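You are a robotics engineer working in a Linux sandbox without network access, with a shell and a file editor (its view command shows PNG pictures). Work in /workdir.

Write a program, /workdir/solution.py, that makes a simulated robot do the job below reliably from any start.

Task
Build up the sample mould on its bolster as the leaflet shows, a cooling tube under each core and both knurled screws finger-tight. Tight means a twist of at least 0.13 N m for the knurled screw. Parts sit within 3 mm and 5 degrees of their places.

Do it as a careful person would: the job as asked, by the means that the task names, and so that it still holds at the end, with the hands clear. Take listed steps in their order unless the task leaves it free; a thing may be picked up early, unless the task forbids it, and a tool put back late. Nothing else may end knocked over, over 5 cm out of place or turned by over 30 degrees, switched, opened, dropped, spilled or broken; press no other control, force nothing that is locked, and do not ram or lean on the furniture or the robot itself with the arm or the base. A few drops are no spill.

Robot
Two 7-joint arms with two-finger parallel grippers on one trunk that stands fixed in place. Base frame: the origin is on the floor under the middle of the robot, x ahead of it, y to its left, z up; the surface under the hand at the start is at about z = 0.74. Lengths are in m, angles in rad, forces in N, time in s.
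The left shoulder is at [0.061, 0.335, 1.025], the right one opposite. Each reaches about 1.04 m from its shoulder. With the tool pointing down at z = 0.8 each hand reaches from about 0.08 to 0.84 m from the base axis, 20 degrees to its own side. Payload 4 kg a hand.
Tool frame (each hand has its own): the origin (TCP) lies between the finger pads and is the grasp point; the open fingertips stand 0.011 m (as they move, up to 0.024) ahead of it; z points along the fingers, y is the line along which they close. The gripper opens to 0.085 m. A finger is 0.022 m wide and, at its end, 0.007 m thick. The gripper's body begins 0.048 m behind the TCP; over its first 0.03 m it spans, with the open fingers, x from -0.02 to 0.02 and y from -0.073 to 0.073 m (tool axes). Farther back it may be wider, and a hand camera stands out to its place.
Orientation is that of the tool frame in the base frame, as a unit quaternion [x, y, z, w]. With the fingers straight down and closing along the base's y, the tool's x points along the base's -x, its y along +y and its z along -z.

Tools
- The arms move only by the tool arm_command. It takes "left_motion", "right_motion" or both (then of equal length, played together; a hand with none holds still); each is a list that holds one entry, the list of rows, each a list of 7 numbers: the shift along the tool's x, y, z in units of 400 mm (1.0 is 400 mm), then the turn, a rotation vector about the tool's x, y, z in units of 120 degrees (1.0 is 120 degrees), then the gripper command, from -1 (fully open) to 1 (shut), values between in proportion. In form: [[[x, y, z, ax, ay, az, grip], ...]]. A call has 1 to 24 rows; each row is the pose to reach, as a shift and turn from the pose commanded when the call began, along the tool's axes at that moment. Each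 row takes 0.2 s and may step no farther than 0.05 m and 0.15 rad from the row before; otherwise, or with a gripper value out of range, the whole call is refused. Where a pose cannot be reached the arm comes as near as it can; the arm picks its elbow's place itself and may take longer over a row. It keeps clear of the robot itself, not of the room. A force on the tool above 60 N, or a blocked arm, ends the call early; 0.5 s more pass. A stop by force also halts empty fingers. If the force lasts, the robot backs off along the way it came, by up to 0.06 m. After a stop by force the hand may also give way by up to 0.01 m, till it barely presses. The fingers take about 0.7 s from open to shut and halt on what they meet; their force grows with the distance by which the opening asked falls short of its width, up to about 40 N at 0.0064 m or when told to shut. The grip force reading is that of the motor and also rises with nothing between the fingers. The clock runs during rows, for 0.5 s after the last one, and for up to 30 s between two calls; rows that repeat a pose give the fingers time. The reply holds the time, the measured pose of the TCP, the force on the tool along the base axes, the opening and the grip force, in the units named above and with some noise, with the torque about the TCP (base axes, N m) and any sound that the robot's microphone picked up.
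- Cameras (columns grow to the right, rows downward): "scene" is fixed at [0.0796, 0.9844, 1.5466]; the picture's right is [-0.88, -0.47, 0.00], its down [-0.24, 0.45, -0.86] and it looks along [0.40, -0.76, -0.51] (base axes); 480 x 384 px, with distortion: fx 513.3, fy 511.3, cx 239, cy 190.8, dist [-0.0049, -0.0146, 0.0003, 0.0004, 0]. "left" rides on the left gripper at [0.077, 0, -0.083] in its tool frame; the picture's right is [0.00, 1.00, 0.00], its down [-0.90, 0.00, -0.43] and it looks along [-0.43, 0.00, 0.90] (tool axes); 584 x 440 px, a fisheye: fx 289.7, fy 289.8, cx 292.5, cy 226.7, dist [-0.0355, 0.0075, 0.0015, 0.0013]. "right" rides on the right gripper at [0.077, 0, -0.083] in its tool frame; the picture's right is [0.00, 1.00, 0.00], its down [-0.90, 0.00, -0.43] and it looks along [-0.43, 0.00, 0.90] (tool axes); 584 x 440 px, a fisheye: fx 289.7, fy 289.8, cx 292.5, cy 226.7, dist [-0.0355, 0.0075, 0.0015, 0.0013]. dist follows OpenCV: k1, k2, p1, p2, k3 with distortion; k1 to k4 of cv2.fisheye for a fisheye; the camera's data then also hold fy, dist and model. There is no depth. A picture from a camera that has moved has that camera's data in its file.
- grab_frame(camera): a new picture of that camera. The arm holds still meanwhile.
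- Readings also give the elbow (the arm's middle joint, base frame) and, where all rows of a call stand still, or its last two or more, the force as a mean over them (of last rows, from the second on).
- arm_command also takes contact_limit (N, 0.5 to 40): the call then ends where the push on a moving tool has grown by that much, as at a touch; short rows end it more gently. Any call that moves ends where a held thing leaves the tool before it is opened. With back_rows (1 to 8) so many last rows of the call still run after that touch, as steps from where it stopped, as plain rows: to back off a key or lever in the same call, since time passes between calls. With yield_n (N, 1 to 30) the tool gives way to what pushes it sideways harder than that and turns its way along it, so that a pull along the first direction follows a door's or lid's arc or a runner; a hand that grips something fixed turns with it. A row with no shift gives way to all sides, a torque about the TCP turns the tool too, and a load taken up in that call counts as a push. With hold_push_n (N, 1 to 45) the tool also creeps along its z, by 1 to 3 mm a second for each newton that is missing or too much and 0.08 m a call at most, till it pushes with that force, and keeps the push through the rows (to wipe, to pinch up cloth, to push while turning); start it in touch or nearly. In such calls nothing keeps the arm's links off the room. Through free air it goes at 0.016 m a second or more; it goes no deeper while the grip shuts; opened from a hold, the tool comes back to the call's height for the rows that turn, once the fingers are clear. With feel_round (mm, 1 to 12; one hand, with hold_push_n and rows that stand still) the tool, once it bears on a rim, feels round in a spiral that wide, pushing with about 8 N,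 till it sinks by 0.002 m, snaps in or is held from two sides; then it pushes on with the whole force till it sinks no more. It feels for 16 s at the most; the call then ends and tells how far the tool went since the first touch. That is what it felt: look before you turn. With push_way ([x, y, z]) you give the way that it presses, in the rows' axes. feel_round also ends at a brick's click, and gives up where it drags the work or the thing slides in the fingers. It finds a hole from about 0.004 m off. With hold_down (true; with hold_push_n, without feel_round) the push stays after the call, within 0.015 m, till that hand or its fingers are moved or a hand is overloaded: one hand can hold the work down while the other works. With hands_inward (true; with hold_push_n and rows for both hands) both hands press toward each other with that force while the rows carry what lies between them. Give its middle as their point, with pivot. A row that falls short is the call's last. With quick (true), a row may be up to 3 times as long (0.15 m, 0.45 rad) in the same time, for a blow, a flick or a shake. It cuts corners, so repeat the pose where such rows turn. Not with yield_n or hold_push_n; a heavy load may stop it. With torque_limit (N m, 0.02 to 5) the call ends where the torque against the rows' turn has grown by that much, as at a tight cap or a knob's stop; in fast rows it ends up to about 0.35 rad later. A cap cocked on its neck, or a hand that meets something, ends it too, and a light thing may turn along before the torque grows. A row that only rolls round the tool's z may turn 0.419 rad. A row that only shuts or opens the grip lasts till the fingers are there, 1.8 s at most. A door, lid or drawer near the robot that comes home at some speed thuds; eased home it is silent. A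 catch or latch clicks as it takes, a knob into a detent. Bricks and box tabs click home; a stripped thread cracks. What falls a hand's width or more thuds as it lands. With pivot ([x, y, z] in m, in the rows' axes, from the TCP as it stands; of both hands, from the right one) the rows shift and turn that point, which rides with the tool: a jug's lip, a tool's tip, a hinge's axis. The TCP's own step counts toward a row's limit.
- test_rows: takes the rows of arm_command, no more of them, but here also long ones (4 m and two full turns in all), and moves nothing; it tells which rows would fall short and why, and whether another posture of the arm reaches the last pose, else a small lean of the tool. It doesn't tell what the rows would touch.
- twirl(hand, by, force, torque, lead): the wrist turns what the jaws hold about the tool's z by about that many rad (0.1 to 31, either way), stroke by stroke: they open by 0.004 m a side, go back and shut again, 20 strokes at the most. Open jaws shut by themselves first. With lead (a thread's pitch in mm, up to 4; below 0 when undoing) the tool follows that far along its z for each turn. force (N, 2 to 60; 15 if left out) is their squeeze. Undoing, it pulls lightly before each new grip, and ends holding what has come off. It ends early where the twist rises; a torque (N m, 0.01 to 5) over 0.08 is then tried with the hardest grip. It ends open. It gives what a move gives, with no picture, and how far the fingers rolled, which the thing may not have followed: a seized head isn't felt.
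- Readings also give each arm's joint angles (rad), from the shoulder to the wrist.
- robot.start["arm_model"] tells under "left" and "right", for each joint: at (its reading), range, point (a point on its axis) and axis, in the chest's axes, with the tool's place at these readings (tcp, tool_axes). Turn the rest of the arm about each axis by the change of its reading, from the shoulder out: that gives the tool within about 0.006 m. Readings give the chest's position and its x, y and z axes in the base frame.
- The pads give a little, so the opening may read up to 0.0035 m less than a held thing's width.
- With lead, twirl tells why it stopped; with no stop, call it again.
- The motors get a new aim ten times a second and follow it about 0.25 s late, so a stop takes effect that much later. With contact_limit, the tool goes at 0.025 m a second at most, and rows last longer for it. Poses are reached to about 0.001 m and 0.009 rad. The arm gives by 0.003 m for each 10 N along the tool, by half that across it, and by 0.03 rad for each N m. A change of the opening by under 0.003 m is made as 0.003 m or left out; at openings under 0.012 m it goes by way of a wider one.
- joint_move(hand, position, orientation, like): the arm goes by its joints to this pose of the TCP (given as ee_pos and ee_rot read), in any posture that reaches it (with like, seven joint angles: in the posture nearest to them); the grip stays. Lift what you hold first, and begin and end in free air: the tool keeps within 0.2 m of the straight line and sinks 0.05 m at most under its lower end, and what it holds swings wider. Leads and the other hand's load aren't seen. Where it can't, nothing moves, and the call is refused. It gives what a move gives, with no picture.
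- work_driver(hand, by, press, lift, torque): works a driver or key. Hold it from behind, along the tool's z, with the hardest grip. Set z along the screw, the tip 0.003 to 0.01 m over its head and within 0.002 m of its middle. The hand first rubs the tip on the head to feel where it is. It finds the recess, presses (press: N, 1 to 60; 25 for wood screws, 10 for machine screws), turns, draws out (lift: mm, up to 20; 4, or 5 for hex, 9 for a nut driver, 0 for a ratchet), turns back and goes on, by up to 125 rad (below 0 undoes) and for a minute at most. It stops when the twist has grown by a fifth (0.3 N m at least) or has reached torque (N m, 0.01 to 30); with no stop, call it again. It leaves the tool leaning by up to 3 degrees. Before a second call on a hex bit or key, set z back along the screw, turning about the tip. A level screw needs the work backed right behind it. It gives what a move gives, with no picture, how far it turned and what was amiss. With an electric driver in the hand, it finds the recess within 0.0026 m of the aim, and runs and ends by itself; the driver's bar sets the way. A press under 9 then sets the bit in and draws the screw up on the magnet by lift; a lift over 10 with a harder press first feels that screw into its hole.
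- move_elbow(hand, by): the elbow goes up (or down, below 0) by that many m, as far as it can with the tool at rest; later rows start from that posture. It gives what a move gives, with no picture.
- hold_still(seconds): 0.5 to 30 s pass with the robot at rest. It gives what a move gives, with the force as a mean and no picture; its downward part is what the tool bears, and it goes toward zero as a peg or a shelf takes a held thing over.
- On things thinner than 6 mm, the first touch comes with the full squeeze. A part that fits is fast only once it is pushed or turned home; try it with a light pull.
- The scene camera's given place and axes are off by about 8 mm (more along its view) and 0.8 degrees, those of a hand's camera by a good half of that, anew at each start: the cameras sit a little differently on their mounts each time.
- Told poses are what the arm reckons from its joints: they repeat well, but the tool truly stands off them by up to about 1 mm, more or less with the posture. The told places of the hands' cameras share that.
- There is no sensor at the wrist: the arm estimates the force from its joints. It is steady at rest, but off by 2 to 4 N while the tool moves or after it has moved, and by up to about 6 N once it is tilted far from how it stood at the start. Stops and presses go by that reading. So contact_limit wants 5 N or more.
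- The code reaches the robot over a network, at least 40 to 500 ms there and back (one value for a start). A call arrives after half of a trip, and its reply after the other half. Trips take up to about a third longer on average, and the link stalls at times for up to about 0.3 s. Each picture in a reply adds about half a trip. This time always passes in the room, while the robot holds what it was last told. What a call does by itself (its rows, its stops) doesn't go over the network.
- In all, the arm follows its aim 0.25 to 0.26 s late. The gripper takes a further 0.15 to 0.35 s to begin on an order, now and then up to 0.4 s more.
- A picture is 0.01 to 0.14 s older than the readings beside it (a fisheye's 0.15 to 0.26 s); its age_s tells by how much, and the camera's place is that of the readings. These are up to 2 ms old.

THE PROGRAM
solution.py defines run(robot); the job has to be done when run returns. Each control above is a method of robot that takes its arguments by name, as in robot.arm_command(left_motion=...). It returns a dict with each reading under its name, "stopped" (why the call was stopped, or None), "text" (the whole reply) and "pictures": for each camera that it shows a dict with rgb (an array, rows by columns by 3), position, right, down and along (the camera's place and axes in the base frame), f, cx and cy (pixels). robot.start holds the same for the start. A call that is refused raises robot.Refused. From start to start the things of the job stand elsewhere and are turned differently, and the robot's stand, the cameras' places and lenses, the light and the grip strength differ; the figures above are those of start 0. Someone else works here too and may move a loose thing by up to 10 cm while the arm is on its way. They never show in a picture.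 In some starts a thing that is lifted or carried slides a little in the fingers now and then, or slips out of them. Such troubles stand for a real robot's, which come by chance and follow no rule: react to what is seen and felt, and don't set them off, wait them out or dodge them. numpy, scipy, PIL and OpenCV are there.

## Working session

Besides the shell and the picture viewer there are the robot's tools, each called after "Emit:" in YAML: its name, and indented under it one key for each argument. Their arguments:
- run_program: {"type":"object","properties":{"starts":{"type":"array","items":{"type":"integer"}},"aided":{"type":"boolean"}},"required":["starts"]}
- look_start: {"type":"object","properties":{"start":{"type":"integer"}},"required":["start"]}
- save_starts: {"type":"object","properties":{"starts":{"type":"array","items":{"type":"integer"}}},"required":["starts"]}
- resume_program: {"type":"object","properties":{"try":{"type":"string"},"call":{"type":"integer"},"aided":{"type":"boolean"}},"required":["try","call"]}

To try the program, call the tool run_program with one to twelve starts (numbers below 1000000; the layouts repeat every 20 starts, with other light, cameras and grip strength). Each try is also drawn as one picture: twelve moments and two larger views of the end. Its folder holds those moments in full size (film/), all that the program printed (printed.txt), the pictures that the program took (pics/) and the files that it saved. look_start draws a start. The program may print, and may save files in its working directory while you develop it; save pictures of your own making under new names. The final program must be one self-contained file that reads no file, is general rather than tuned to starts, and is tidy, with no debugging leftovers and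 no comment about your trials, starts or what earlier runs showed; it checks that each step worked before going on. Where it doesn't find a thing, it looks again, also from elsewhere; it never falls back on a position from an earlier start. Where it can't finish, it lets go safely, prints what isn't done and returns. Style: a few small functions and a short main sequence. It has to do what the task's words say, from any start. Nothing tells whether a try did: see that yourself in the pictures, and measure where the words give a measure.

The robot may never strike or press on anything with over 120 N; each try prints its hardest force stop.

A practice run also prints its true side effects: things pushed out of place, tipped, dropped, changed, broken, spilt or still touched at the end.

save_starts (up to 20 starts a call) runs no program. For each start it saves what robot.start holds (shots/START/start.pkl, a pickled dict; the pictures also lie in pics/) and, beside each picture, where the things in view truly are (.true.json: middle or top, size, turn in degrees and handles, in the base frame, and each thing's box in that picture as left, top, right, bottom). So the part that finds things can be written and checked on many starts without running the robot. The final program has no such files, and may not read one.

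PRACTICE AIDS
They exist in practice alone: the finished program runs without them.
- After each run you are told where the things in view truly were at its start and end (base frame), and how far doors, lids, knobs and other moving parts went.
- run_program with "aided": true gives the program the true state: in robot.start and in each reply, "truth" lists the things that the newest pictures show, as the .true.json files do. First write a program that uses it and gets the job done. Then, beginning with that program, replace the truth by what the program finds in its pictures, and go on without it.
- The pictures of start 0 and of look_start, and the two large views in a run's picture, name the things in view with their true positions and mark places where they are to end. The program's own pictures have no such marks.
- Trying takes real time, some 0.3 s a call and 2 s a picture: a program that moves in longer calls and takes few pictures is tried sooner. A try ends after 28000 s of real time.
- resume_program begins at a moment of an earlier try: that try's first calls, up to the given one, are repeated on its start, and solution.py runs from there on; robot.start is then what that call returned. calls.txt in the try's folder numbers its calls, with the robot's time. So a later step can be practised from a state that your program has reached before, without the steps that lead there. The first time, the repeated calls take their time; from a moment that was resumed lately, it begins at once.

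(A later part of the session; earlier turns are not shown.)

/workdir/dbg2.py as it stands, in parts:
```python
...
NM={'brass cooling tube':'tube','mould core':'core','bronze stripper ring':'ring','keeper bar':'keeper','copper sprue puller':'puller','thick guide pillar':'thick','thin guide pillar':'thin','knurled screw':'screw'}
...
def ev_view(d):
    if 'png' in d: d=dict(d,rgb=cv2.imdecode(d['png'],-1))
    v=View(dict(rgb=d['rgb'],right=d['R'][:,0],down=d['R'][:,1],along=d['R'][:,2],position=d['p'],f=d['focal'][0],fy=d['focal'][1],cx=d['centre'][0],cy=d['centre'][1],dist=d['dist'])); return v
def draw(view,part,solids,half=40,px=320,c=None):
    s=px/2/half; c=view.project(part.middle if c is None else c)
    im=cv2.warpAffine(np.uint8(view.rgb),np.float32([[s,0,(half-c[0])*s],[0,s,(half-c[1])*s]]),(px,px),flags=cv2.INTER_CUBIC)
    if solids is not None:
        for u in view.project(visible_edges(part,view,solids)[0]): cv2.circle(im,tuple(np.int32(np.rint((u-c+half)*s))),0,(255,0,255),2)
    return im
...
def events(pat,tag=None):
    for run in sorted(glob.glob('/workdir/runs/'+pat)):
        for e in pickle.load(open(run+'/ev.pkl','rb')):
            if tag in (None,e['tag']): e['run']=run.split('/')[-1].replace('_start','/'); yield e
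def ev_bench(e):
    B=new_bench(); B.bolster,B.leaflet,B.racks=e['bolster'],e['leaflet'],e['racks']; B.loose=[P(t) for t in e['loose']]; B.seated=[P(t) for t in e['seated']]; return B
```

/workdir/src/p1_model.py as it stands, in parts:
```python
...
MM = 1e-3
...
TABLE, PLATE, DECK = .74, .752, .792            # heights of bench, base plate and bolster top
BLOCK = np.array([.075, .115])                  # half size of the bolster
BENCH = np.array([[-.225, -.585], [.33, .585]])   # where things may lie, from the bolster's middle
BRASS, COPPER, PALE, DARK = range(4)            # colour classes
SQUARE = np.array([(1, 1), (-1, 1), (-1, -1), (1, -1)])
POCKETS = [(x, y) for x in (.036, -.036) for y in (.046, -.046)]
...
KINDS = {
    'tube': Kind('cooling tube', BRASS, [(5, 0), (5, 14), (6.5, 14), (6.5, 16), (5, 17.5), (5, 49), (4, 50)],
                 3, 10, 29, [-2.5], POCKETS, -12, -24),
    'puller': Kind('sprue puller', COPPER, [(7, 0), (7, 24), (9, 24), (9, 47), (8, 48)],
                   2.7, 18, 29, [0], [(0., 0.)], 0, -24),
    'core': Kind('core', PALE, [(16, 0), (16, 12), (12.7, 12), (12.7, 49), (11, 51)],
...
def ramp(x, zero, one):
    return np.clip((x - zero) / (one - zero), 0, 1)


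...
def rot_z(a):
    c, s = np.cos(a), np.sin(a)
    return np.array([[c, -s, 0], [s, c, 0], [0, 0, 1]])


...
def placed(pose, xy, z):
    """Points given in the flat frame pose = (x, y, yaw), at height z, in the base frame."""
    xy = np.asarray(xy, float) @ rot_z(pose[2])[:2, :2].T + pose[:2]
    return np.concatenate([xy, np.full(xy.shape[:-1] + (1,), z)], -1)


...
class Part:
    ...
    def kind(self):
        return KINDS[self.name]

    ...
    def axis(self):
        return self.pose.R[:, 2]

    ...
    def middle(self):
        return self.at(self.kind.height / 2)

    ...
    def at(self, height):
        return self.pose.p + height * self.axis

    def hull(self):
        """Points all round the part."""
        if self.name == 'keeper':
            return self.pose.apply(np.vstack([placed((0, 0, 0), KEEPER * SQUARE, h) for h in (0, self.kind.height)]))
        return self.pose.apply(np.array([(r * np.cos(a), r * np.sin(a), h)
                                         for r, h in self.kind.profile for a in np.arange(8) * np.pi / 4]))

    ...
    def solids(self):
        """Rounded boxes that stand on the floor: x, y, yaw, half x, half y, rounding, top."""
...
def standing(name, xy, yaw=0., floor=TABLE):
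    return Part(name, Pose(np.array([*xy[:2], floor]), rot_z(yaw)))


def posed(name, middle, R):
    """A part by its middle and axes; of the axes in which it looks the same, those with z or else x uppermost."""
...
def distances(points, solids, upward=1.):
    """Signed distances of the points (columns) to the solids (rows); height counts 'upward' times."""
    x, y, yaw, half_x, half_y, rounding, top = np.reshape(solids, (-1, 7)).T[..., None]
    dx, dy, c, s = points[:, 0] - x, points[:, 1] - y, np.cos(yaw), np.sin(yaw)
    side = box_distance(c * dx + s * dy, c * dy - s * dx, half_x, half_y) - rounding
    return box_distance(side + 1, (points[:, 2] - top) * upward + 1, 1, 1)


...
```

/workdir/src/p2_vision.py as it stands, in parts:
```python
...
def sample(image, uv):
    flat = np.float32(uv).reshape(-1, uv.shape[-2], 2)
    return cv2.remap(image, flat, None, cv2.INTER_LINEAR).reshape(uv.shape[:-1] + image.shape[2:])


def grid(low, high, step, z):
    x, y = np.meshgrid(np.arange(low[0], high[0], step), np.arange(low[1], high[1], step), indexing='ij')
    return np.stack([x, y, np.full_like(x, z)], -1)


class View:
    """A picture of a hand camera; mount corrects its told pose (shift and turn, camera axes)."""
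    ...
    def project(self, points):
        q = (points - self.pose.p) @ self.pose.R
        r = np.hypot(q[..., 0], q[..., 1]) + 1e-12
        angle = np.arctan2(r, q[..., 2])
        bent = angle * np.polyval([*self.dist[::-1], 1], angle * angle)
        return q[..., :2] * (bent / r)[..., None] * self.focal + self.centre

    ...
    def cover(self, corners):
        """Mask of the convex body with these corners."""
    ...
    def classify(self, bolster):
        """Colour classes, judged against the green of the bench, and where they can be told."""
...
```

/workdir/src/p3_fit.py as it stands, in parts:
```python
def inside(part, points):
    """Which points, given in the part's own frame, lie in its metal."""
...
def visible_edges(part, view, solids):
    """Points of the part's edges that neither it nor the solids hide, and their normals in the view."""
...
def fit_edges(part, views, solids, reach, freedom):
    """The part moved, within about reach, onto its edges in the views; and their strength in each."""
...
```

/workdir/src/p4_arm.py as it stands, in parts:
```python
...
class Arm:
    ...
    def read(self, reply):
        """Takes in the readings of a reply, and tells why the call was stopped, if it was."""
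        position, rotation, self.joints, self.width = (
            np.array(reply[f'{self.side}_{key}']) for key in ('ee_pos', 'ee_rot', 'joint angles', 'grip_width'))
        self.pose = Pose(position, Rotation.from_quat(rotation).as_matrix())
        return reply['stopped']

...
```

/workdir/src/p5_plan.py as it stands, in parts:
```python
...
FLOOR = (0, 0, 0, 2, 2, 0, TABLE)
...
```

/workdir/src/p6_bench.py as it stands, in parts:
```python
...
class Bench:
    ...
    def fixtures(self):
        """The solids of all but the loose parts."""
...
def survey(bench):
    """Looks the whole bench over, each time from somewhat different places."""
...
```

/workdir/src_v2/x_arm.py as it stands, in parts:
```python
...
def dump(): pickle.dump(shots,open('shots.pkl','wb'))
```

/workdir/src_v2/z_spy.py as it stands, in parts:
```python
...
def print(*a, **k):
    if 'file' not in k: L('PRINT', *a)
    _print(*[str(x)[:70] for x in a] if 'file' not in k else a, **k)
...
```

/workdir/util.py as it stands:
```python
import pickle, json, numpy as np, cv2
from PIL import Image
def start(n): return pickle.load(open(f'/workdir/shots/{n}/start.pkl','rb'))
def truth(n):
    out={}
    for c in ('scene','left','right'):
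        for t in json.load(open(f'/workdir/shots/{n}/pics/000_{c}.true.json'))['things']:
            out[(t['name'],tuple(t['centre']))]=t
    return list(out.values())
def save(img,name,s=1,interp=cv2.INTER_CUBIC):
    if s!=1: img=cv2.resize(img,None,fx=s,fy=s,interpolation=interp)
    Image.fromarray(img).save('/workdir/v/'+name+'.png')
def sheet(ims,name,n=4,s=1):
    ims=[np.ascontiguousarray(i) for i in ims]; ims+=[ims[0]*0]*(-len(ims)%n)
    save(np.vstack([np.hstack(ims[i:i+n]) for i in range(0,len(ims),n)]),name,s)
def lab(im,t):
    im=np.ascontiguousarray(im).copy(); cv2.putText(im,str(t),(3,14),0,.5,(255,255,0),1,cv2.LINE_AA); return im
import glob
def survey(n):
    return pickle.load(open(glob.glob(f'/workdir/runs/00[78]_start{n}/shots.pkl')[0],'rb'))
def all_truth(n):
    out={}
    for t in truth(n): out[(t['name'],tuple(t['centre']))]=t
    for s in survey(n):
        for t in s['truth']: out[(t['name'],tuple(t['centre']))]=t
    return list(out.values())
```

```bash
cd /workdir && export OMP_NUM_THREADS=1 OPENBLAS_NUM_THREADS=1 && cat > s1.py <<'E'
VOXEL=.002
def rays(view):
    v,u=np.indices(view.clear.shape); q=(np.dstack([u,v])-view.centre)/view.focal; bent=np.linalg.norm(q,axis=-1)+1e-9
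    a=np.linspace(0,1.6,200); angle=np.interp(bent,a*np.polyval([*view.dist[::-1],1],a*a),a)
    return np.dstack([q*(np.sin(angle)/bent)[...,None],np.cos(angle)])@view.pose.R.T
def change(view,old):
    r=rays(view); pts=view.pose.p+r*((DECK+.015-view.pose.p[2])/np.minimum(r[...,2:],-.05))
    now,then=(cv2.GaussianBlur(im,(0,0),.8)+20 for im in (view.rgb,sample(old.rgb,old.project(pts))))
    gain=np.median(now/then,(0,1)); top=np.minimum(275,275*gain)
    now,then=np.log(np.minimum(now,top)),np.log(np.minimum(then*gain,top))
    k=np.ones((3,3)); d=now-np.clip(now,cv2.erode(then,k),cv2.dilate(then,k))
    return np.float32(ramp(np.linalg.norm(d,axis=-1),.04,.16))
def volume(views,hints,low,high):
    pts=np.moveaxis(np.mgrid[[slice(a,b,VOXEL) for a,b in zip(low,high)]],0,-1); tot=0; w=0
    for v,h in zip(views,hints):
        uv=v.project(pts); c=sample(v.clear,uv); tot=tot+sample(h,uv)*c; w=w+c
    return (tot/np.maximum(w,2))**2
def climb(name,V,low,N=600,steps=80):
    rng=np.random.default_rng(0); kind=KINDS[name]; probe=standing(name,(0,0),floor=0)
    half=abs(probe.hull()-probe.middle).max(0)+.006
    g=np.moveaxis(np.mgrid[[slice(-a,a,MM) for a in half]],0,-1); m=inside(probe,g+probe.middle); shell=ndimage.binary_dilation(m,iterations=4)&~m
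    P=np.vstack([rng.choice(g[m],150),rng.choice(g[shell],150)]); W=np.r_[np.ones(150),-.6*np.ones(150)]/150
    blur=ndimage.gaussian_filter(V,kind.radius/2/VOXEL); spots=np.argwhere(blur>.6*blur.max())*VOXEL+low
    def score(c,R):
        q=(c[:,None]+P@R.as_matrix().transpose(0,2,1)-low)/VOXEL
        return ndimage.map_coordinates(V,np.moveaxis(q+.5,-1,0).astype(int),order=0)@W
    c=rng.choice(spots,N); R=Rotation.random(N,rng); s=score(c,R); lever=np.linalg.norm(half)
    for sp in np.geomspace(.012,.001,steps):
        c2=c+rng.normal(size=(N,3))*sp*rng.random((N,1)); R2=Rotation.from_rotvec(rng.normal(size=(N,3))*sp/lever*2*rng.random((N,1)))*R; s2=score(c2,R2); b=s2>s
        c[b]=c2[b]; R[b]=R2[b]; s[b]=s2[b]
    return [(s[i],posed(name,c[i],R[i].as_matrix())) for i in np.argsort(-s)], lambda p: score(p.middle[None],Rotation.from_matrix(p.pose.R[None]))[0]
def gap(a,b):
    if a.name=='keeper':
        return min(np.linalg.norm(a.hull()[:,None]-b.hull(),axis=-1).min(1).max(),1)
    d=max(np.linalg.norm(a.at(h)-b.at(h)) for h in (0,a.kind.height))
    return d if a.name!='ring' else np.linalg.norm(a.middle-b.middle)+.02*np.linalg.norm(np.cross(a.axis,b.axis))
def diverse(c,n,d=.006):
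    out=[]
    for s,p in c:
        if len(out)<n and all(gap(p,q)>d for _,q in out): out.append((s,p))
    return out
E
cat > u8.py <<'E'
exec(open('dbg2.py').read()); exec(open('s1.py').read())
want=list(map(int,sys.argv[1:])); k=-1; ims=[]
for e in events('015*','deck'):
    if 'name' not in e: continue
    k+=1
    if want and k not in want: continue
    t0=time.time(); B=ev_bench(e); V=[ev_view(d) for d in e['views']]; name=e['name']; kind=KINDS[name]
    H=[change(v,ev_view(b)) for v,b in zip(V,e['before'])]
    if kind.colour!=PALE:
        H=[h*v.classify(B.bolster).classes[...,kind.colour] for h,v in zip(H,V)]
    low,high=np.r_[B.bolster[:2]-(.13,.17),DECK-.012],np.r_[B.bolster[:2]+(.13,.17),DECK+.1]
    vol=volume(V,H,low,high); S=B.solids(); t1=time.time()
    c,sc=climb(name,vol,low); t2=time.time(); c=diverse(c,25)
    old=[np.array(t['centre']) for t in e['truth0'] if NM.get(t['name'])==name]
    ts=[t for t in e['truth'] if NM.get(t['name'])==name and t['centre'][2]>DECK-.01 and min([np.linalg.norm(o-t['centre']) for o in old],default=1)>.004]
    fits=[]
    if c[0][0]>.15:
        for s,p in c:
            q,ed=fit_edges(p,V,S,.008,FREE); fits.append((ed.mean()+.5*sc(q),ed.mean(),sc(q),q))
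        fits.sort(key=lambda f:-f[0]); f=fits[0]; q=f[3]; rank=[i for i,g in enumerate(fits) if gap(g[3],q)>.006][:1]
        ims.append(lab(draw(V[np.argmin([np.linalg.norm(v.pose.p-q.middle) for v in V])],q,S,60 if name!='keeper' else 170,240),f'{k} {f[1]:.2f}'))
    print(k,name,'vol %.2f'%c[0][0],*(('edge %.2f sil %.2f tilt %.0f'%(f[1],f[2],np.degrees(np.arccos(q.axis[2]))),'next %.2f'%(f[0]-fits[rank[0]][0] if rank else 9)) if fits else ()),[(np.round(((q if fits else c[0][1]).middle-t['centre'])*1e3).tolist(),t['tilt']) for t in ts],'t %.0f %.0f %.0f'%(t1-t0,t2-t1,time.time()-t2),flush=True)
sheet(ims,'strays',6)
E
python u8.py
```

```text
0 tube vol 0.72 edge 0.76 sil 0.61 tilt 70 next 0.04 [([-1.0, 0.0, -0.0], 68)] t 1 1 2
1 tube vol 0.61 edge 0.76 sil 0.56 tilt 0 next 0.09 [([-1.0, 0.0, 0.0], 0)] t 1 1 2
2 tube vol 0.32 edge 0.60 sil 0.16 tilt 72 next 0.00 [] t 1 1 2
3 tube vol 0.64 edge 0.72 sil 0.59 tilt 75 next 0.04 [([1.0, -2.0, 1.0], 68)] t 1 1 2
4 tube vol 0.50 edge 0.77 sil 0.48 tilt 0 next 0.13 [([1.0, -0.0, 0.0], 0)] t 1 1 2
5 tube vol 0.61 edge 0.77 sil 0.59 tilt 0 next 0.10 [([2.0, -1.0, 1.0], 0)] t 1 1 1
6 puller vol 0.59 edge 0.78 sil 0.52 tilt 0 next 0.25 [([0.0, -0.0, 1.0], 0)] t 1 1 1
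7 core vol 0.62 edge 0.47 sil 0.40 tilt 14 next 0.02 [([-2.0, 19.0, -17.0], 96)] t 1 1 2
8 core vol 0.46 edge 0.57 sil 0.15 tilt 113 next 0.13 [([3.0, -10.0, -34.0], 0)] t 1 1 3
9 core vol 0.58 edge 0.40 sil 0.37 tilt 15 next 0.02 [([-1.0, 0.0, -0.0], 14)] t 1 1 3
10 core vol 0.65 edge 0.51 sil 0.52 tilt 0 next 0.07 [([-0.0, -0.0, 0.0], 0)] t 1 1 2
11 core vol 0.20 edge 0.44 sil 0.15 tilt 133 next 0.00 [] t 1 1 2
12 core vol 0.62 edge 0.57 sil 0.46 tilt 0 next 0.21 [([0.0, 0.0, -0.0], 0)] t 1 1 3
13 keeper vol 0.72 edge 0.62 sil 0.66 tilt 88 next 0.01 [([-18.0, 1.0, -3.0], 0)] t 1 1 5
14 keeper vol 0.43 edge 0.73 sil 0.35 tilt 65 next 0.05 [] t 1 1 5
15 core vol 0.52 edge 0.34 sil 0.40 tilt 119 next 0.01 [] t 1 1 2
16 keeper vol 0.62 edge 0.73 sil 0.53 tilt 4 next 0.02 [([18.0, -1.0, -55.0], 0)] t 1 1 5
17 keeper vol 0.56 edge 0.62 sil 0.50 tilt 14 next 0.11 [([1.0, -1.0, -1.0], 13)] t 1 1 5
18 screw vol 0.62 edge 0.68 sil 0.52 tilt 1 next 0.09 [] t 1 1 2
19 keeper vol 0.62 edge 0.69 sil 0.52 tilt 1 next 0.08 [([1.0, 2.0, -0.0], 0)] t 1 2 5
20 keeper vol 0.52 edge 0.59 sil 0.43 tilt 60 next 0.02 [([-34.0, 7.0, -29.0], 0)] t 1 1 5
21 screw vol 0.63 edge 0.68 sil 0.50 tilt 0 next 0.13 [] t 1 1 2
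22 screw vol 0.59 edge 0.62 sil 0.47 tilt 1 next 0.13 [] t 1 1 2
23 screw vol 0.17 edge 0.00 sil 0.16 tilt 69 next 0.00 [] t 1 1 0
24 ring vol 0.19 edge 0.81 sil -0.00 tilt 74 next 0.00 [] t 1 1 4
25 ring vol 0.66 edge 0.80 sil 0.60 tilt 2 next 0.14 [([-0.0, -1.0, 0.0], 0)] t 1 1 4
26 ring vol 0.68 edge 0.77 sil 0.68 tilt 65 next 0.14 [([-1.0, -2.0, -1.0], 65)] t 1 1 4
27 ring vol 0.01 [] t 1 1 0
28 ring vol 0.52 edge 0.79 sil 0.45 tilt 1 next 0.10 [([0.0, -1.0, 0.0], 0)] t 1 1 5
29 ring vol 0.49 edge 0.77 sil 0.44 tilt 1 next 0.08 [] t 1 1 4
30 thick vol 0.34 edge 0.45 sil 0.28 tilt 24 next 0.01 [] t 1 1 7
31 thin vol 0.56 edge 0.47 sil 0.39 tilt 49 next 0.00 [] t 1 1 5
```

View /workdir/v/strays.png

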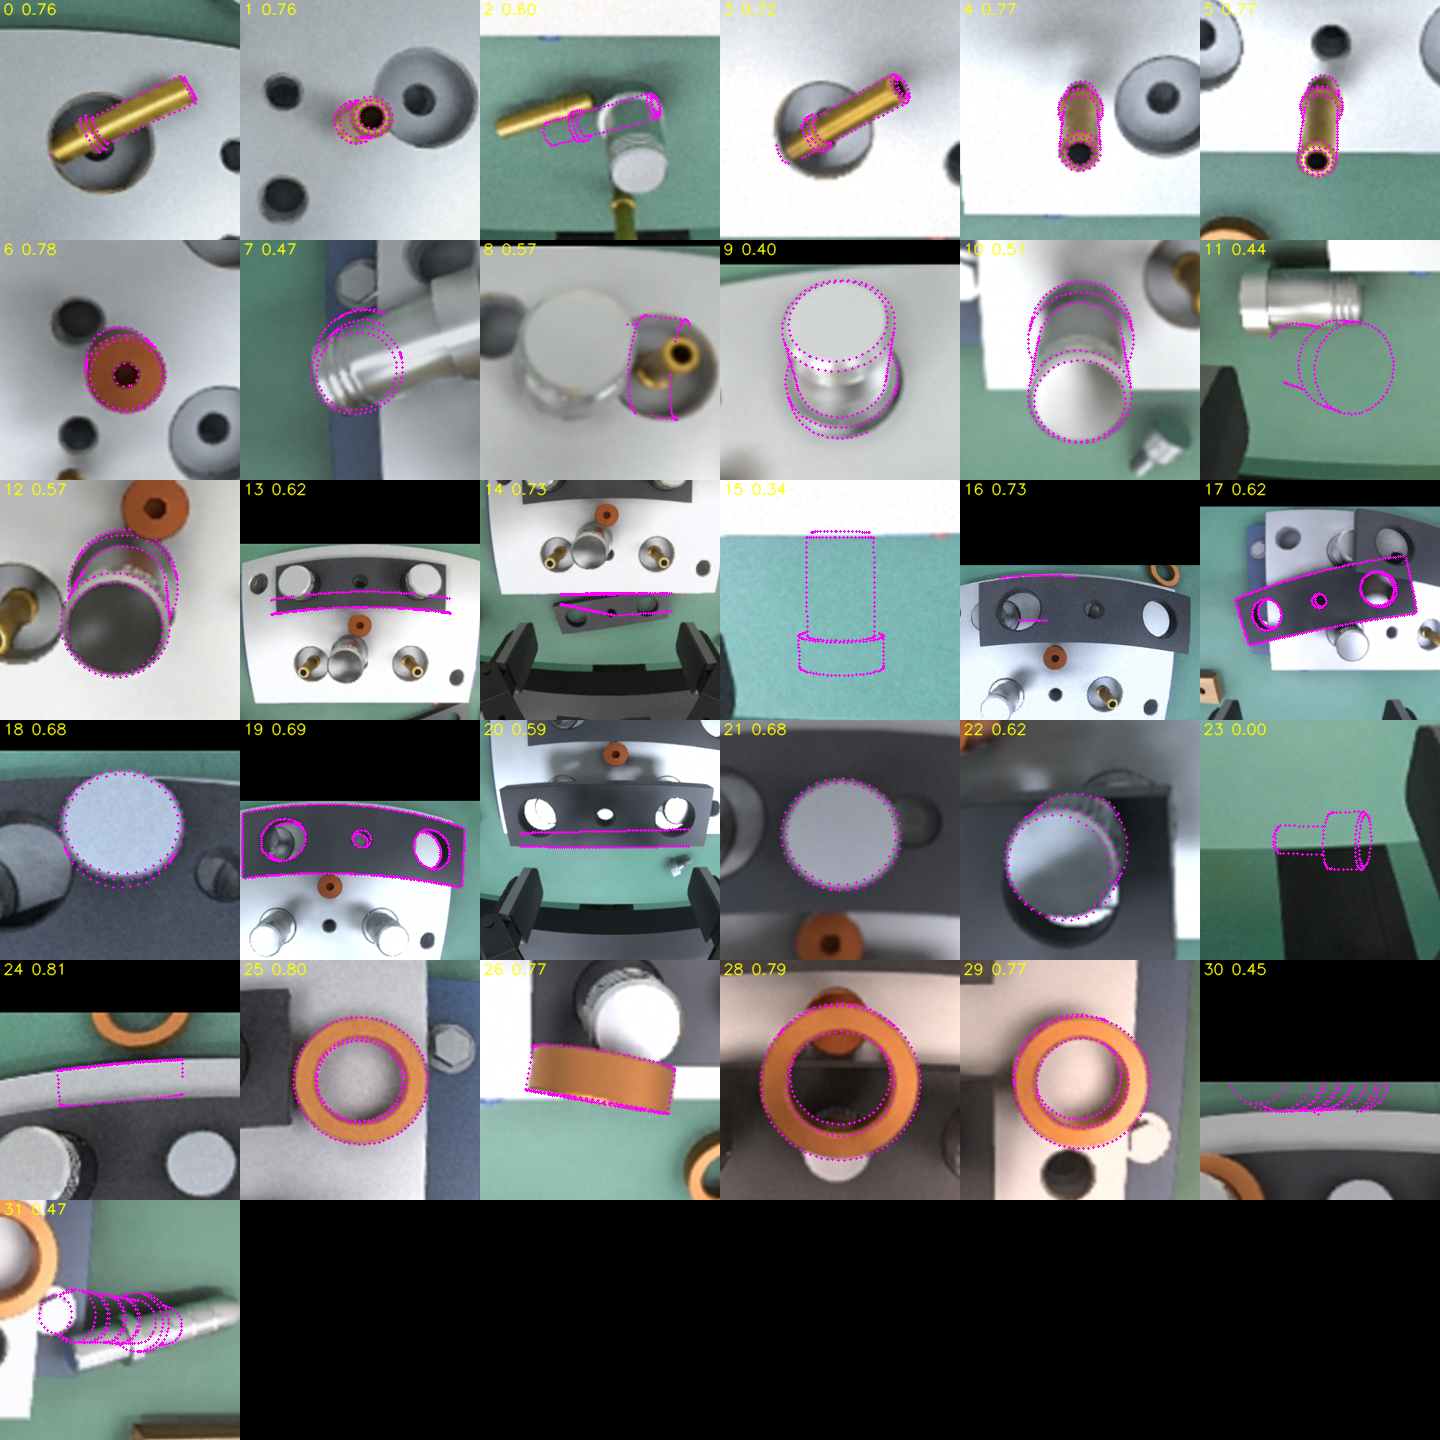

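```bash
cd /workdir && export OMP_NUM_THREADS=1 OPENBLAS_NUM_THREADS=1 && cat > u8.py <<'E'
exec(open('dbg2.py').read()); exec(open('s1.py').read())
want=list(map(int,sys.argv[1:])); k=-1; ims=[]; out=[]
for e in events('015*','deck'):
    if 'name' not in e: continue
    k+=1
    if want and k not in want: continue
    t0=time.time(); B=ev_bench(e); V=[ev_view(d) for d in e['views']]; name=e['name']; kind=KINDS[name]
    H=[change(v,ev_view(b)) for v,b in zip(V,e['before'])]
    for h,v in zip(H,V):
        cl=v.classify(B.bolster).classes; h*=cl[...,kind.colour] if kind.colour!=PALE else np.maximum(cl.sum(-1).clip(0,1),v.cover(placed(B.bolster,BLOCK*SQUARE,DECK)))
    low,high=np.r_[B.bolster[:2]-(.15,.19),TABLE],np.r_[B.bolster[:2]+(.15,.19),DECK+.1]
    vol=volume(V,H,low,high); S=np.array(B.fixtures())
    idx=np.argwhere(vol>.05); pts=idx*VOXEL+low; d=distances(pts,S[1:]).min(0); loc=(pts[:,:2]-B.bolster[:2])@rot_z(B.bolster[2])[:2,:2]
    free=np.array([np.hypot(*(loc-xy).T)<.017 for xy in POCKETS]).any(0)&(pts[:,2]>DECK-.012)&(pts[:,2]<DECK)
    vol[tuple(idx[(d<-.002)&~free].T)]=0
    t1=time.time()
    if vol.max()<.2: print(k,name,'nothing'); continue
    c,sc=climb(name,vol,low); t2=time.time(); c=diverse(c,30)
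    old=[np.array(t['centre']) for t in e['truth0'] if NM.get(t['name'])==name]
    ts=[t for t in e['truth'] if NM.get(t['name'])==name and min([np.linalg.norm(o-t['centre']) for o in old],default=1)>.004 and np.linalg.norm(t['centre'][:2]-B.bolster[:2])<.22]
    fits=[]
    for s,p in c:
        q,ed=fit_edges(p,V,S,.008,FREE); n=np.array([len(visible_edges(q,v,S)[0]) for v in V]); N=np.array([len(visible_edges(q,v,[FLOOR])[0]) for v in V])
        ious=[]
        for v,h in zip(V,H):
            m=v.cover(q.hull())*v.clear; ious.append(((m*h).sum(),m.sum(),(h*v.clear).sum()))
        fits.append(dict(part=(q.name,q.pose.p,q.pose.R),ed=ed,n=n,N=N,sil=sc(q),iou=np.array(ious),pen=distances(q.hull(),S).min(0),s0=s))
    out.append(dict(k=k,name=name,fits=fits,ts=ts,peak=c[0][0]))
pickle.dump(out,open('/tmp/strayfits.pkl','wb'))
E
python u8.py; cat > u9.py <<'E'
exec(open('dbg2.py').read()); exec(open('s1.py').read())
D=pickle.load(open('/tmp/strayfits.pkl','rb'))
def iou(f): a,m,h=f['iou'].sum(0); return a/(m+h-a+1)
def fill(f): a,m,h=f['iou'].sum(0); return a/(m+1)
rules={'edge*n':lambda f,nm:((f['ed']-.25)*f['n']).sum()/nm,
 'edge*n+sil':lambda f,nm:((f['ed']-.25)*f['n']).sum()/nm+.5*f['sil'],
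 'edge*n+iou':lambda f,nm:((f['ed']-.25)*f['n']).sum()/nm+.5*iou(f),
 'edge+sil':lambda f,nm:f['ed'].mean()+.5*f['sil'],
 'edge+iou':lambda f,nm:f['ed'].mean()+.5*iou(f),
 'edge*sil':lambda f,nm:(f['ed'].mean()-.2)*f['sil'],
 'edge*n*sil':lambda f,nm:((f['ed']-.25)*f['n']).sum()/nm*f['sil']}
print(list(rules))
for d in D:
    nm=max(f['n'].sum() for f in d['fits'])+1
    err=lambda f:min([np.linalg.norm(P(f['part']).middle-t['centre'])*1e3 for t in d['ts']],default=-1)
    b=[max(d['fits'],key=lambda f:r(f,nm)) for r in rules.values()]; f=b[-1]
    print(d['k'],d['name'],'peak %.2f'%d['peak'],'best %.0f'%min(map(err,d['fits'])),[round(err(f)) for f in b],'edge %.2f sil %.2f iou %.2f fill %.2f z %.0f tilt %.0f'%(f['ed'].mean(),f['sil'],iou(f),fill(f),(P(f['part']).middle[2]-DECK)*1e3,np.degrees(np.arccos(f['part'][2][2,2]))),[t['tilt'] for t in d['ts']])
E
python u9.py
```

```text
['edge*n', 'edge*n+sil', 'edge*n+iou', 'edge+sil', 'edge+iou', 'edge*sil', 'edge*n*sil']
0 tube peak 0.72 best 1 [1, 1, 1, 1, 1, 1, 1] edge 0.77 sil 0.65 iou 0.64 fill 0.66 z 2 tilt 70 [68]
1 tube peak 0.61 best 1 [1, 1, 1, 1, 1, 1, 1] edge 0.76 sil 0.57 iou 0.54 fill 0.59 z 25 tilt 0 [0]
2 tube peak 0.71 best 1 [2, 2, 1, 2, 2, 2, 5] edge 0.74 sil 0.61 iou 0.63 fill 0.74 z -44 tilt 79 [93]
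3 tube peak 0.65 best 1 [2, 2, 2, 2, 2, 2, 2] edge 0.72 sil 0.60 iou 0.51 fill 0.54 z 3 tilt 75 [68]
4 tube peak 0.51 best 0 [1, 1, 1, 1, 1, 1, 1] edge 0.77 sil 0.49 iou 0.42 fill 0.46 z 25 tilt 0 [0]
5 tube peak 0.61 best 1 [2, 2, 2, 2, 2, 2, 2] edge 0.77 sil 0.60 iou 0.50 fill 0.55 z 26 tilt 1 [0]
6 puller peak 0.59 best 1 [1, 1, 1, 1, 1, 1, 1] edge 0.78 sil 0.54 iou 0.51 fill 0.58 z 25 tilt 1 [0]
7 core peak 0.60 best 4 [4, 26, 10, 26, 10, 26, 4] edge 0.43 sil 0.39 iou 0.52 fill 0.76 z 11 tilt 84 [96]
8 core peak 0.44 best 1 [1, 1, 1, 1, 1, 1, 1] edge 0.42 sil 0.33 iou 0.40 fill 0.64 z 26 tilt 4 [0]
9 core peak 0.56 best 1 [1, 1, 1, 1, 1, 1, 1] edge 0.41 sil 0.33 iou 0.42 fill 0.62 z 21 tilt 15 [14]
10 core peak 0.64 best 0 [0, 0, 0, 0, 0, 0, 0] edge 0.51 sil 0.58 iou 0.51 fill 0.84 z 26 tilt 0 [0]
11 core peak 0.06 best -1 [-1, -1, -1, -1, -1, -1, -1] edge 0.00 sil 0.03 iou 0.06 fill 0.12 z 49 tilt 131 []
12 core peak 0.60 best 1 [1, 1, 1, 1, 1, 1, 1] edge 0.57 sil 0.53 iou 0.49 fill 0.77 z 26 tilt 0 [0]
13 keeper peak 0.59 best 9 [22, 22, 11, 22, 11, 22, 22] edge 0.61 sil 0.59 iou 0.34 fill 0.64 z 19 tilt 88 [0]
14 keeper peak 0.58 best 2 [50, 2, 2, 2, 2, 2, 2] edge 0.64 sil 0.54 iou 0.57 fill 0.65 z -46 tilt 0 [0]
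15 core peak 0.02 best -1 [-1, -1, -1, -1, -1, -1, -1] edge 0.57 sil 0.01 iou 0.04 fill 0.05 z -16 tilt 167 []
16 keeper peak 0.65 best 3 [3, 3, 3, 3, 3, 3, 3] edge 0.70 sil 0.54 iou 0.80 fill 0.82 z 45 tilt 0 [0]
17 keeper peak 0.60 best 2 [2, 2, 2, 2, 2, 2, 2] edge 0.59 sil 0.52 iou 0.67 fill 0.80 z 16 tilt 14 [13]
18 screw peak 0.62 best -1 [-1, -1, -1, -1, -1, -1, -1] edge 0.68 sil 0.54 iou 0.42 fill 0.94 z 67 tilt 1 []
19 keeper peak 0.63 best 2 [2, 2, 2, 18, 2, 18, 2] edge 0.69 sil 0.53 iou 0.80 fill 0.83 z 45 tilt 1 [0]
20 keeper peak 0.56 best 18 [59, 59, 59, 20, 20, 20, 82] edge 0.59 sil 0.41 iou 0.13 fill 0.80 z -16 tilt 59 [0]
21 screw peak 0.61 best -1 [-1, -1, -1, -1, -1, -1, -1] edge 0.66 sil 0.53 iou 0.46 fill 0.94 z 67 tilt 1 []
22 screw peak 0.59 best -1 [-1, -1, -1, -1, -1, -1, -1] edge 0.62 sil 0.55 iou 0.42 fill 0.73 z 67 tilt 2 []
23 screw peak 0.10 best -1 [-1, -1, -1, -1, -1, -1, -1] edge 0.41 sil 0.04 iou 0.06 fill 0.08 z 25 tilt 33 []
24 ring peak 0.47 best 0 [1, 1, 2, 1, 1, 1, 1] edge 0.83 sil 0.35 iou 0.65 fill 0.71 z -47 tilt 1 [0]
25 ring peak 0.69 best 1 [1, 1, 1, 1, 1, 1, 1] edge 0.80 sil 0.64 iou 0.52 fill 0.54 z 6 tilt 1 [0]
26 ring peak 0.69 best 2 [2, 2, 2, 2, 2, 2, 2] edge 0.77 sil 0.67 iou 0.75 fill 0.81 z 31 tilt 65 [65]
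27 ring peak 0.01 best -1 [-1, -1, -1, -1, -1, -1, -1] edge 0.00 sil -0.00 iou 0.01 fill 0.01 z 85 tilt 82 []
28 ring peak 0.53 best 1 [1, 1, 1, 1, 1, 1, 1] edge 0.78 sil 0.46 iou 0.52 fill 0.55 z 31 tilt 1 [0]
29 ring peak 0.52 best -1 [-1, -1, -1, -1, -1, -1, -1] edge 0.76 sil 0.47 iou 0.43 fill 0.45 z 6 tilt 1 []
30 thick peak 0.05 best -1 [-1, -1, -1, -1, -1, -1, -1] edge 0.44 sil 0.00 iou 0.02 fill 0.04 z -26 tilt 17 []
31 thin peak 0.60 best -1 [-1, -1, -1, -1, -1, -1, -1] edge 0.56 sil 0.50 iou 0.26 fill 0.65 z -27 tilt 46 []
```

```bash
cd /workdir && export OMP_NUM_THREADS=1 OPENBLAS_NUM_THREADS=1 && cat > u10.py <<'E'
exec(open('dbg2.py').read())
cal=pickle.load(open('cal.pkl','rb')); np.set_printoptions(precision=2,suppress=True,linewidth=170)
pts={'wood':[], 'tube':[], 'ring':[], 'puller':[]}
for n in range(0,20,1):
    bol,leaf,racks,loose=pickle.load(open(f'/tmp/stock{n}.pkl','rb')); loose=[P(t) for t in loose]
    for s in util.survey(n):
        if s['tag']!='survey': continue
        v=View(s['pic'],cal[n,s['hand']][:6]); log=np.log(cv2.GaussianBlur(v.rgb,(0,0),.6)+8); tint=np.dstack([log[...,0]-log[...,1],log[...,2]-log[...,1],log[...,1]])
        g=grid(*(BENCH*.95+bol[:2]),.005,TABLE); uv=v.project(g); seen=sample(tint,uv)[(sample(v.clear,uv)>.99)&(np.linalg.norm(g-v.pose.p,axis=-1)<.5)]; green=seen[seen[:,0]<-.14]
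        if not len(green): continue
        tint=tint-np.median(green,0); v.classify(bol); warm=v.classes[...,:2].max(-1)>.5
        def add(key,corners,er):
            if np.hypot(*(corners.mean(0)-v.pose.p)[:2])>.2: return
            m=cv2.erode(v.cover(corners),np.ones((er,er)))*v.clear*warm>0; x=tint[m]
            if len(x): pts[key].append(np.c_[x,np.full(len(x),n)][::max(1,len(x)//60)])
        for r in racks: add('wood',np.vstack([placed(r[:3],np.array(r[3:5])*SQUARE,z) for z in (TABLE,TABLE+.02)]),5)
        for p in loose:
            if p.name in pts: add(p.name,p.hull(),3)
im=np.zeros((600,1200,3),np.uint8)
for k,c in zip(pts,[(255,255,255),(255,255,0),(255,80,0),(255,0,255)]):
    x=np.vstack(pts[k]); print(k,len(x),'red',np.percentile(x[:,0],[2,16,50,84,98]),'blue',np.percentile(x[:,1],[2,16,50,84,98]))
    for r,b,l,n in x[np.random.default_rng(0).permutation(len(x))[:3000]]:
        cv2.circle(im,(int(r*400),int(-b*400)),0,c,1); cv2.circle(im,(int(600+(l+1.5)*200),int(np.hypot(r-.3,b-.1)*400)),0,c,1)
save(im,'tints')
E
python u10.py
```

```text
wood 9759 red [0.33 0.45 0.49 0.51 0.56] blue [-0.28 -0.18 -0.15 -0.12 -0.1 ]
tube 23782 red [0.13 0.2  0.32 0.42 0.55] blue [-0.94 -0.63 -0.42 -0.22 -0.12]
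ring 19713 red [0.3  0.42 0.57 0.67 0.71] blue [-0.45 -0.34 -0.26 -0.17 -0.11]
puller 4642 red [0.18 0.35 0.52 0.81 0.99] blue [-0.57 -0.38 -0.25 -0.15 -0.11]
```

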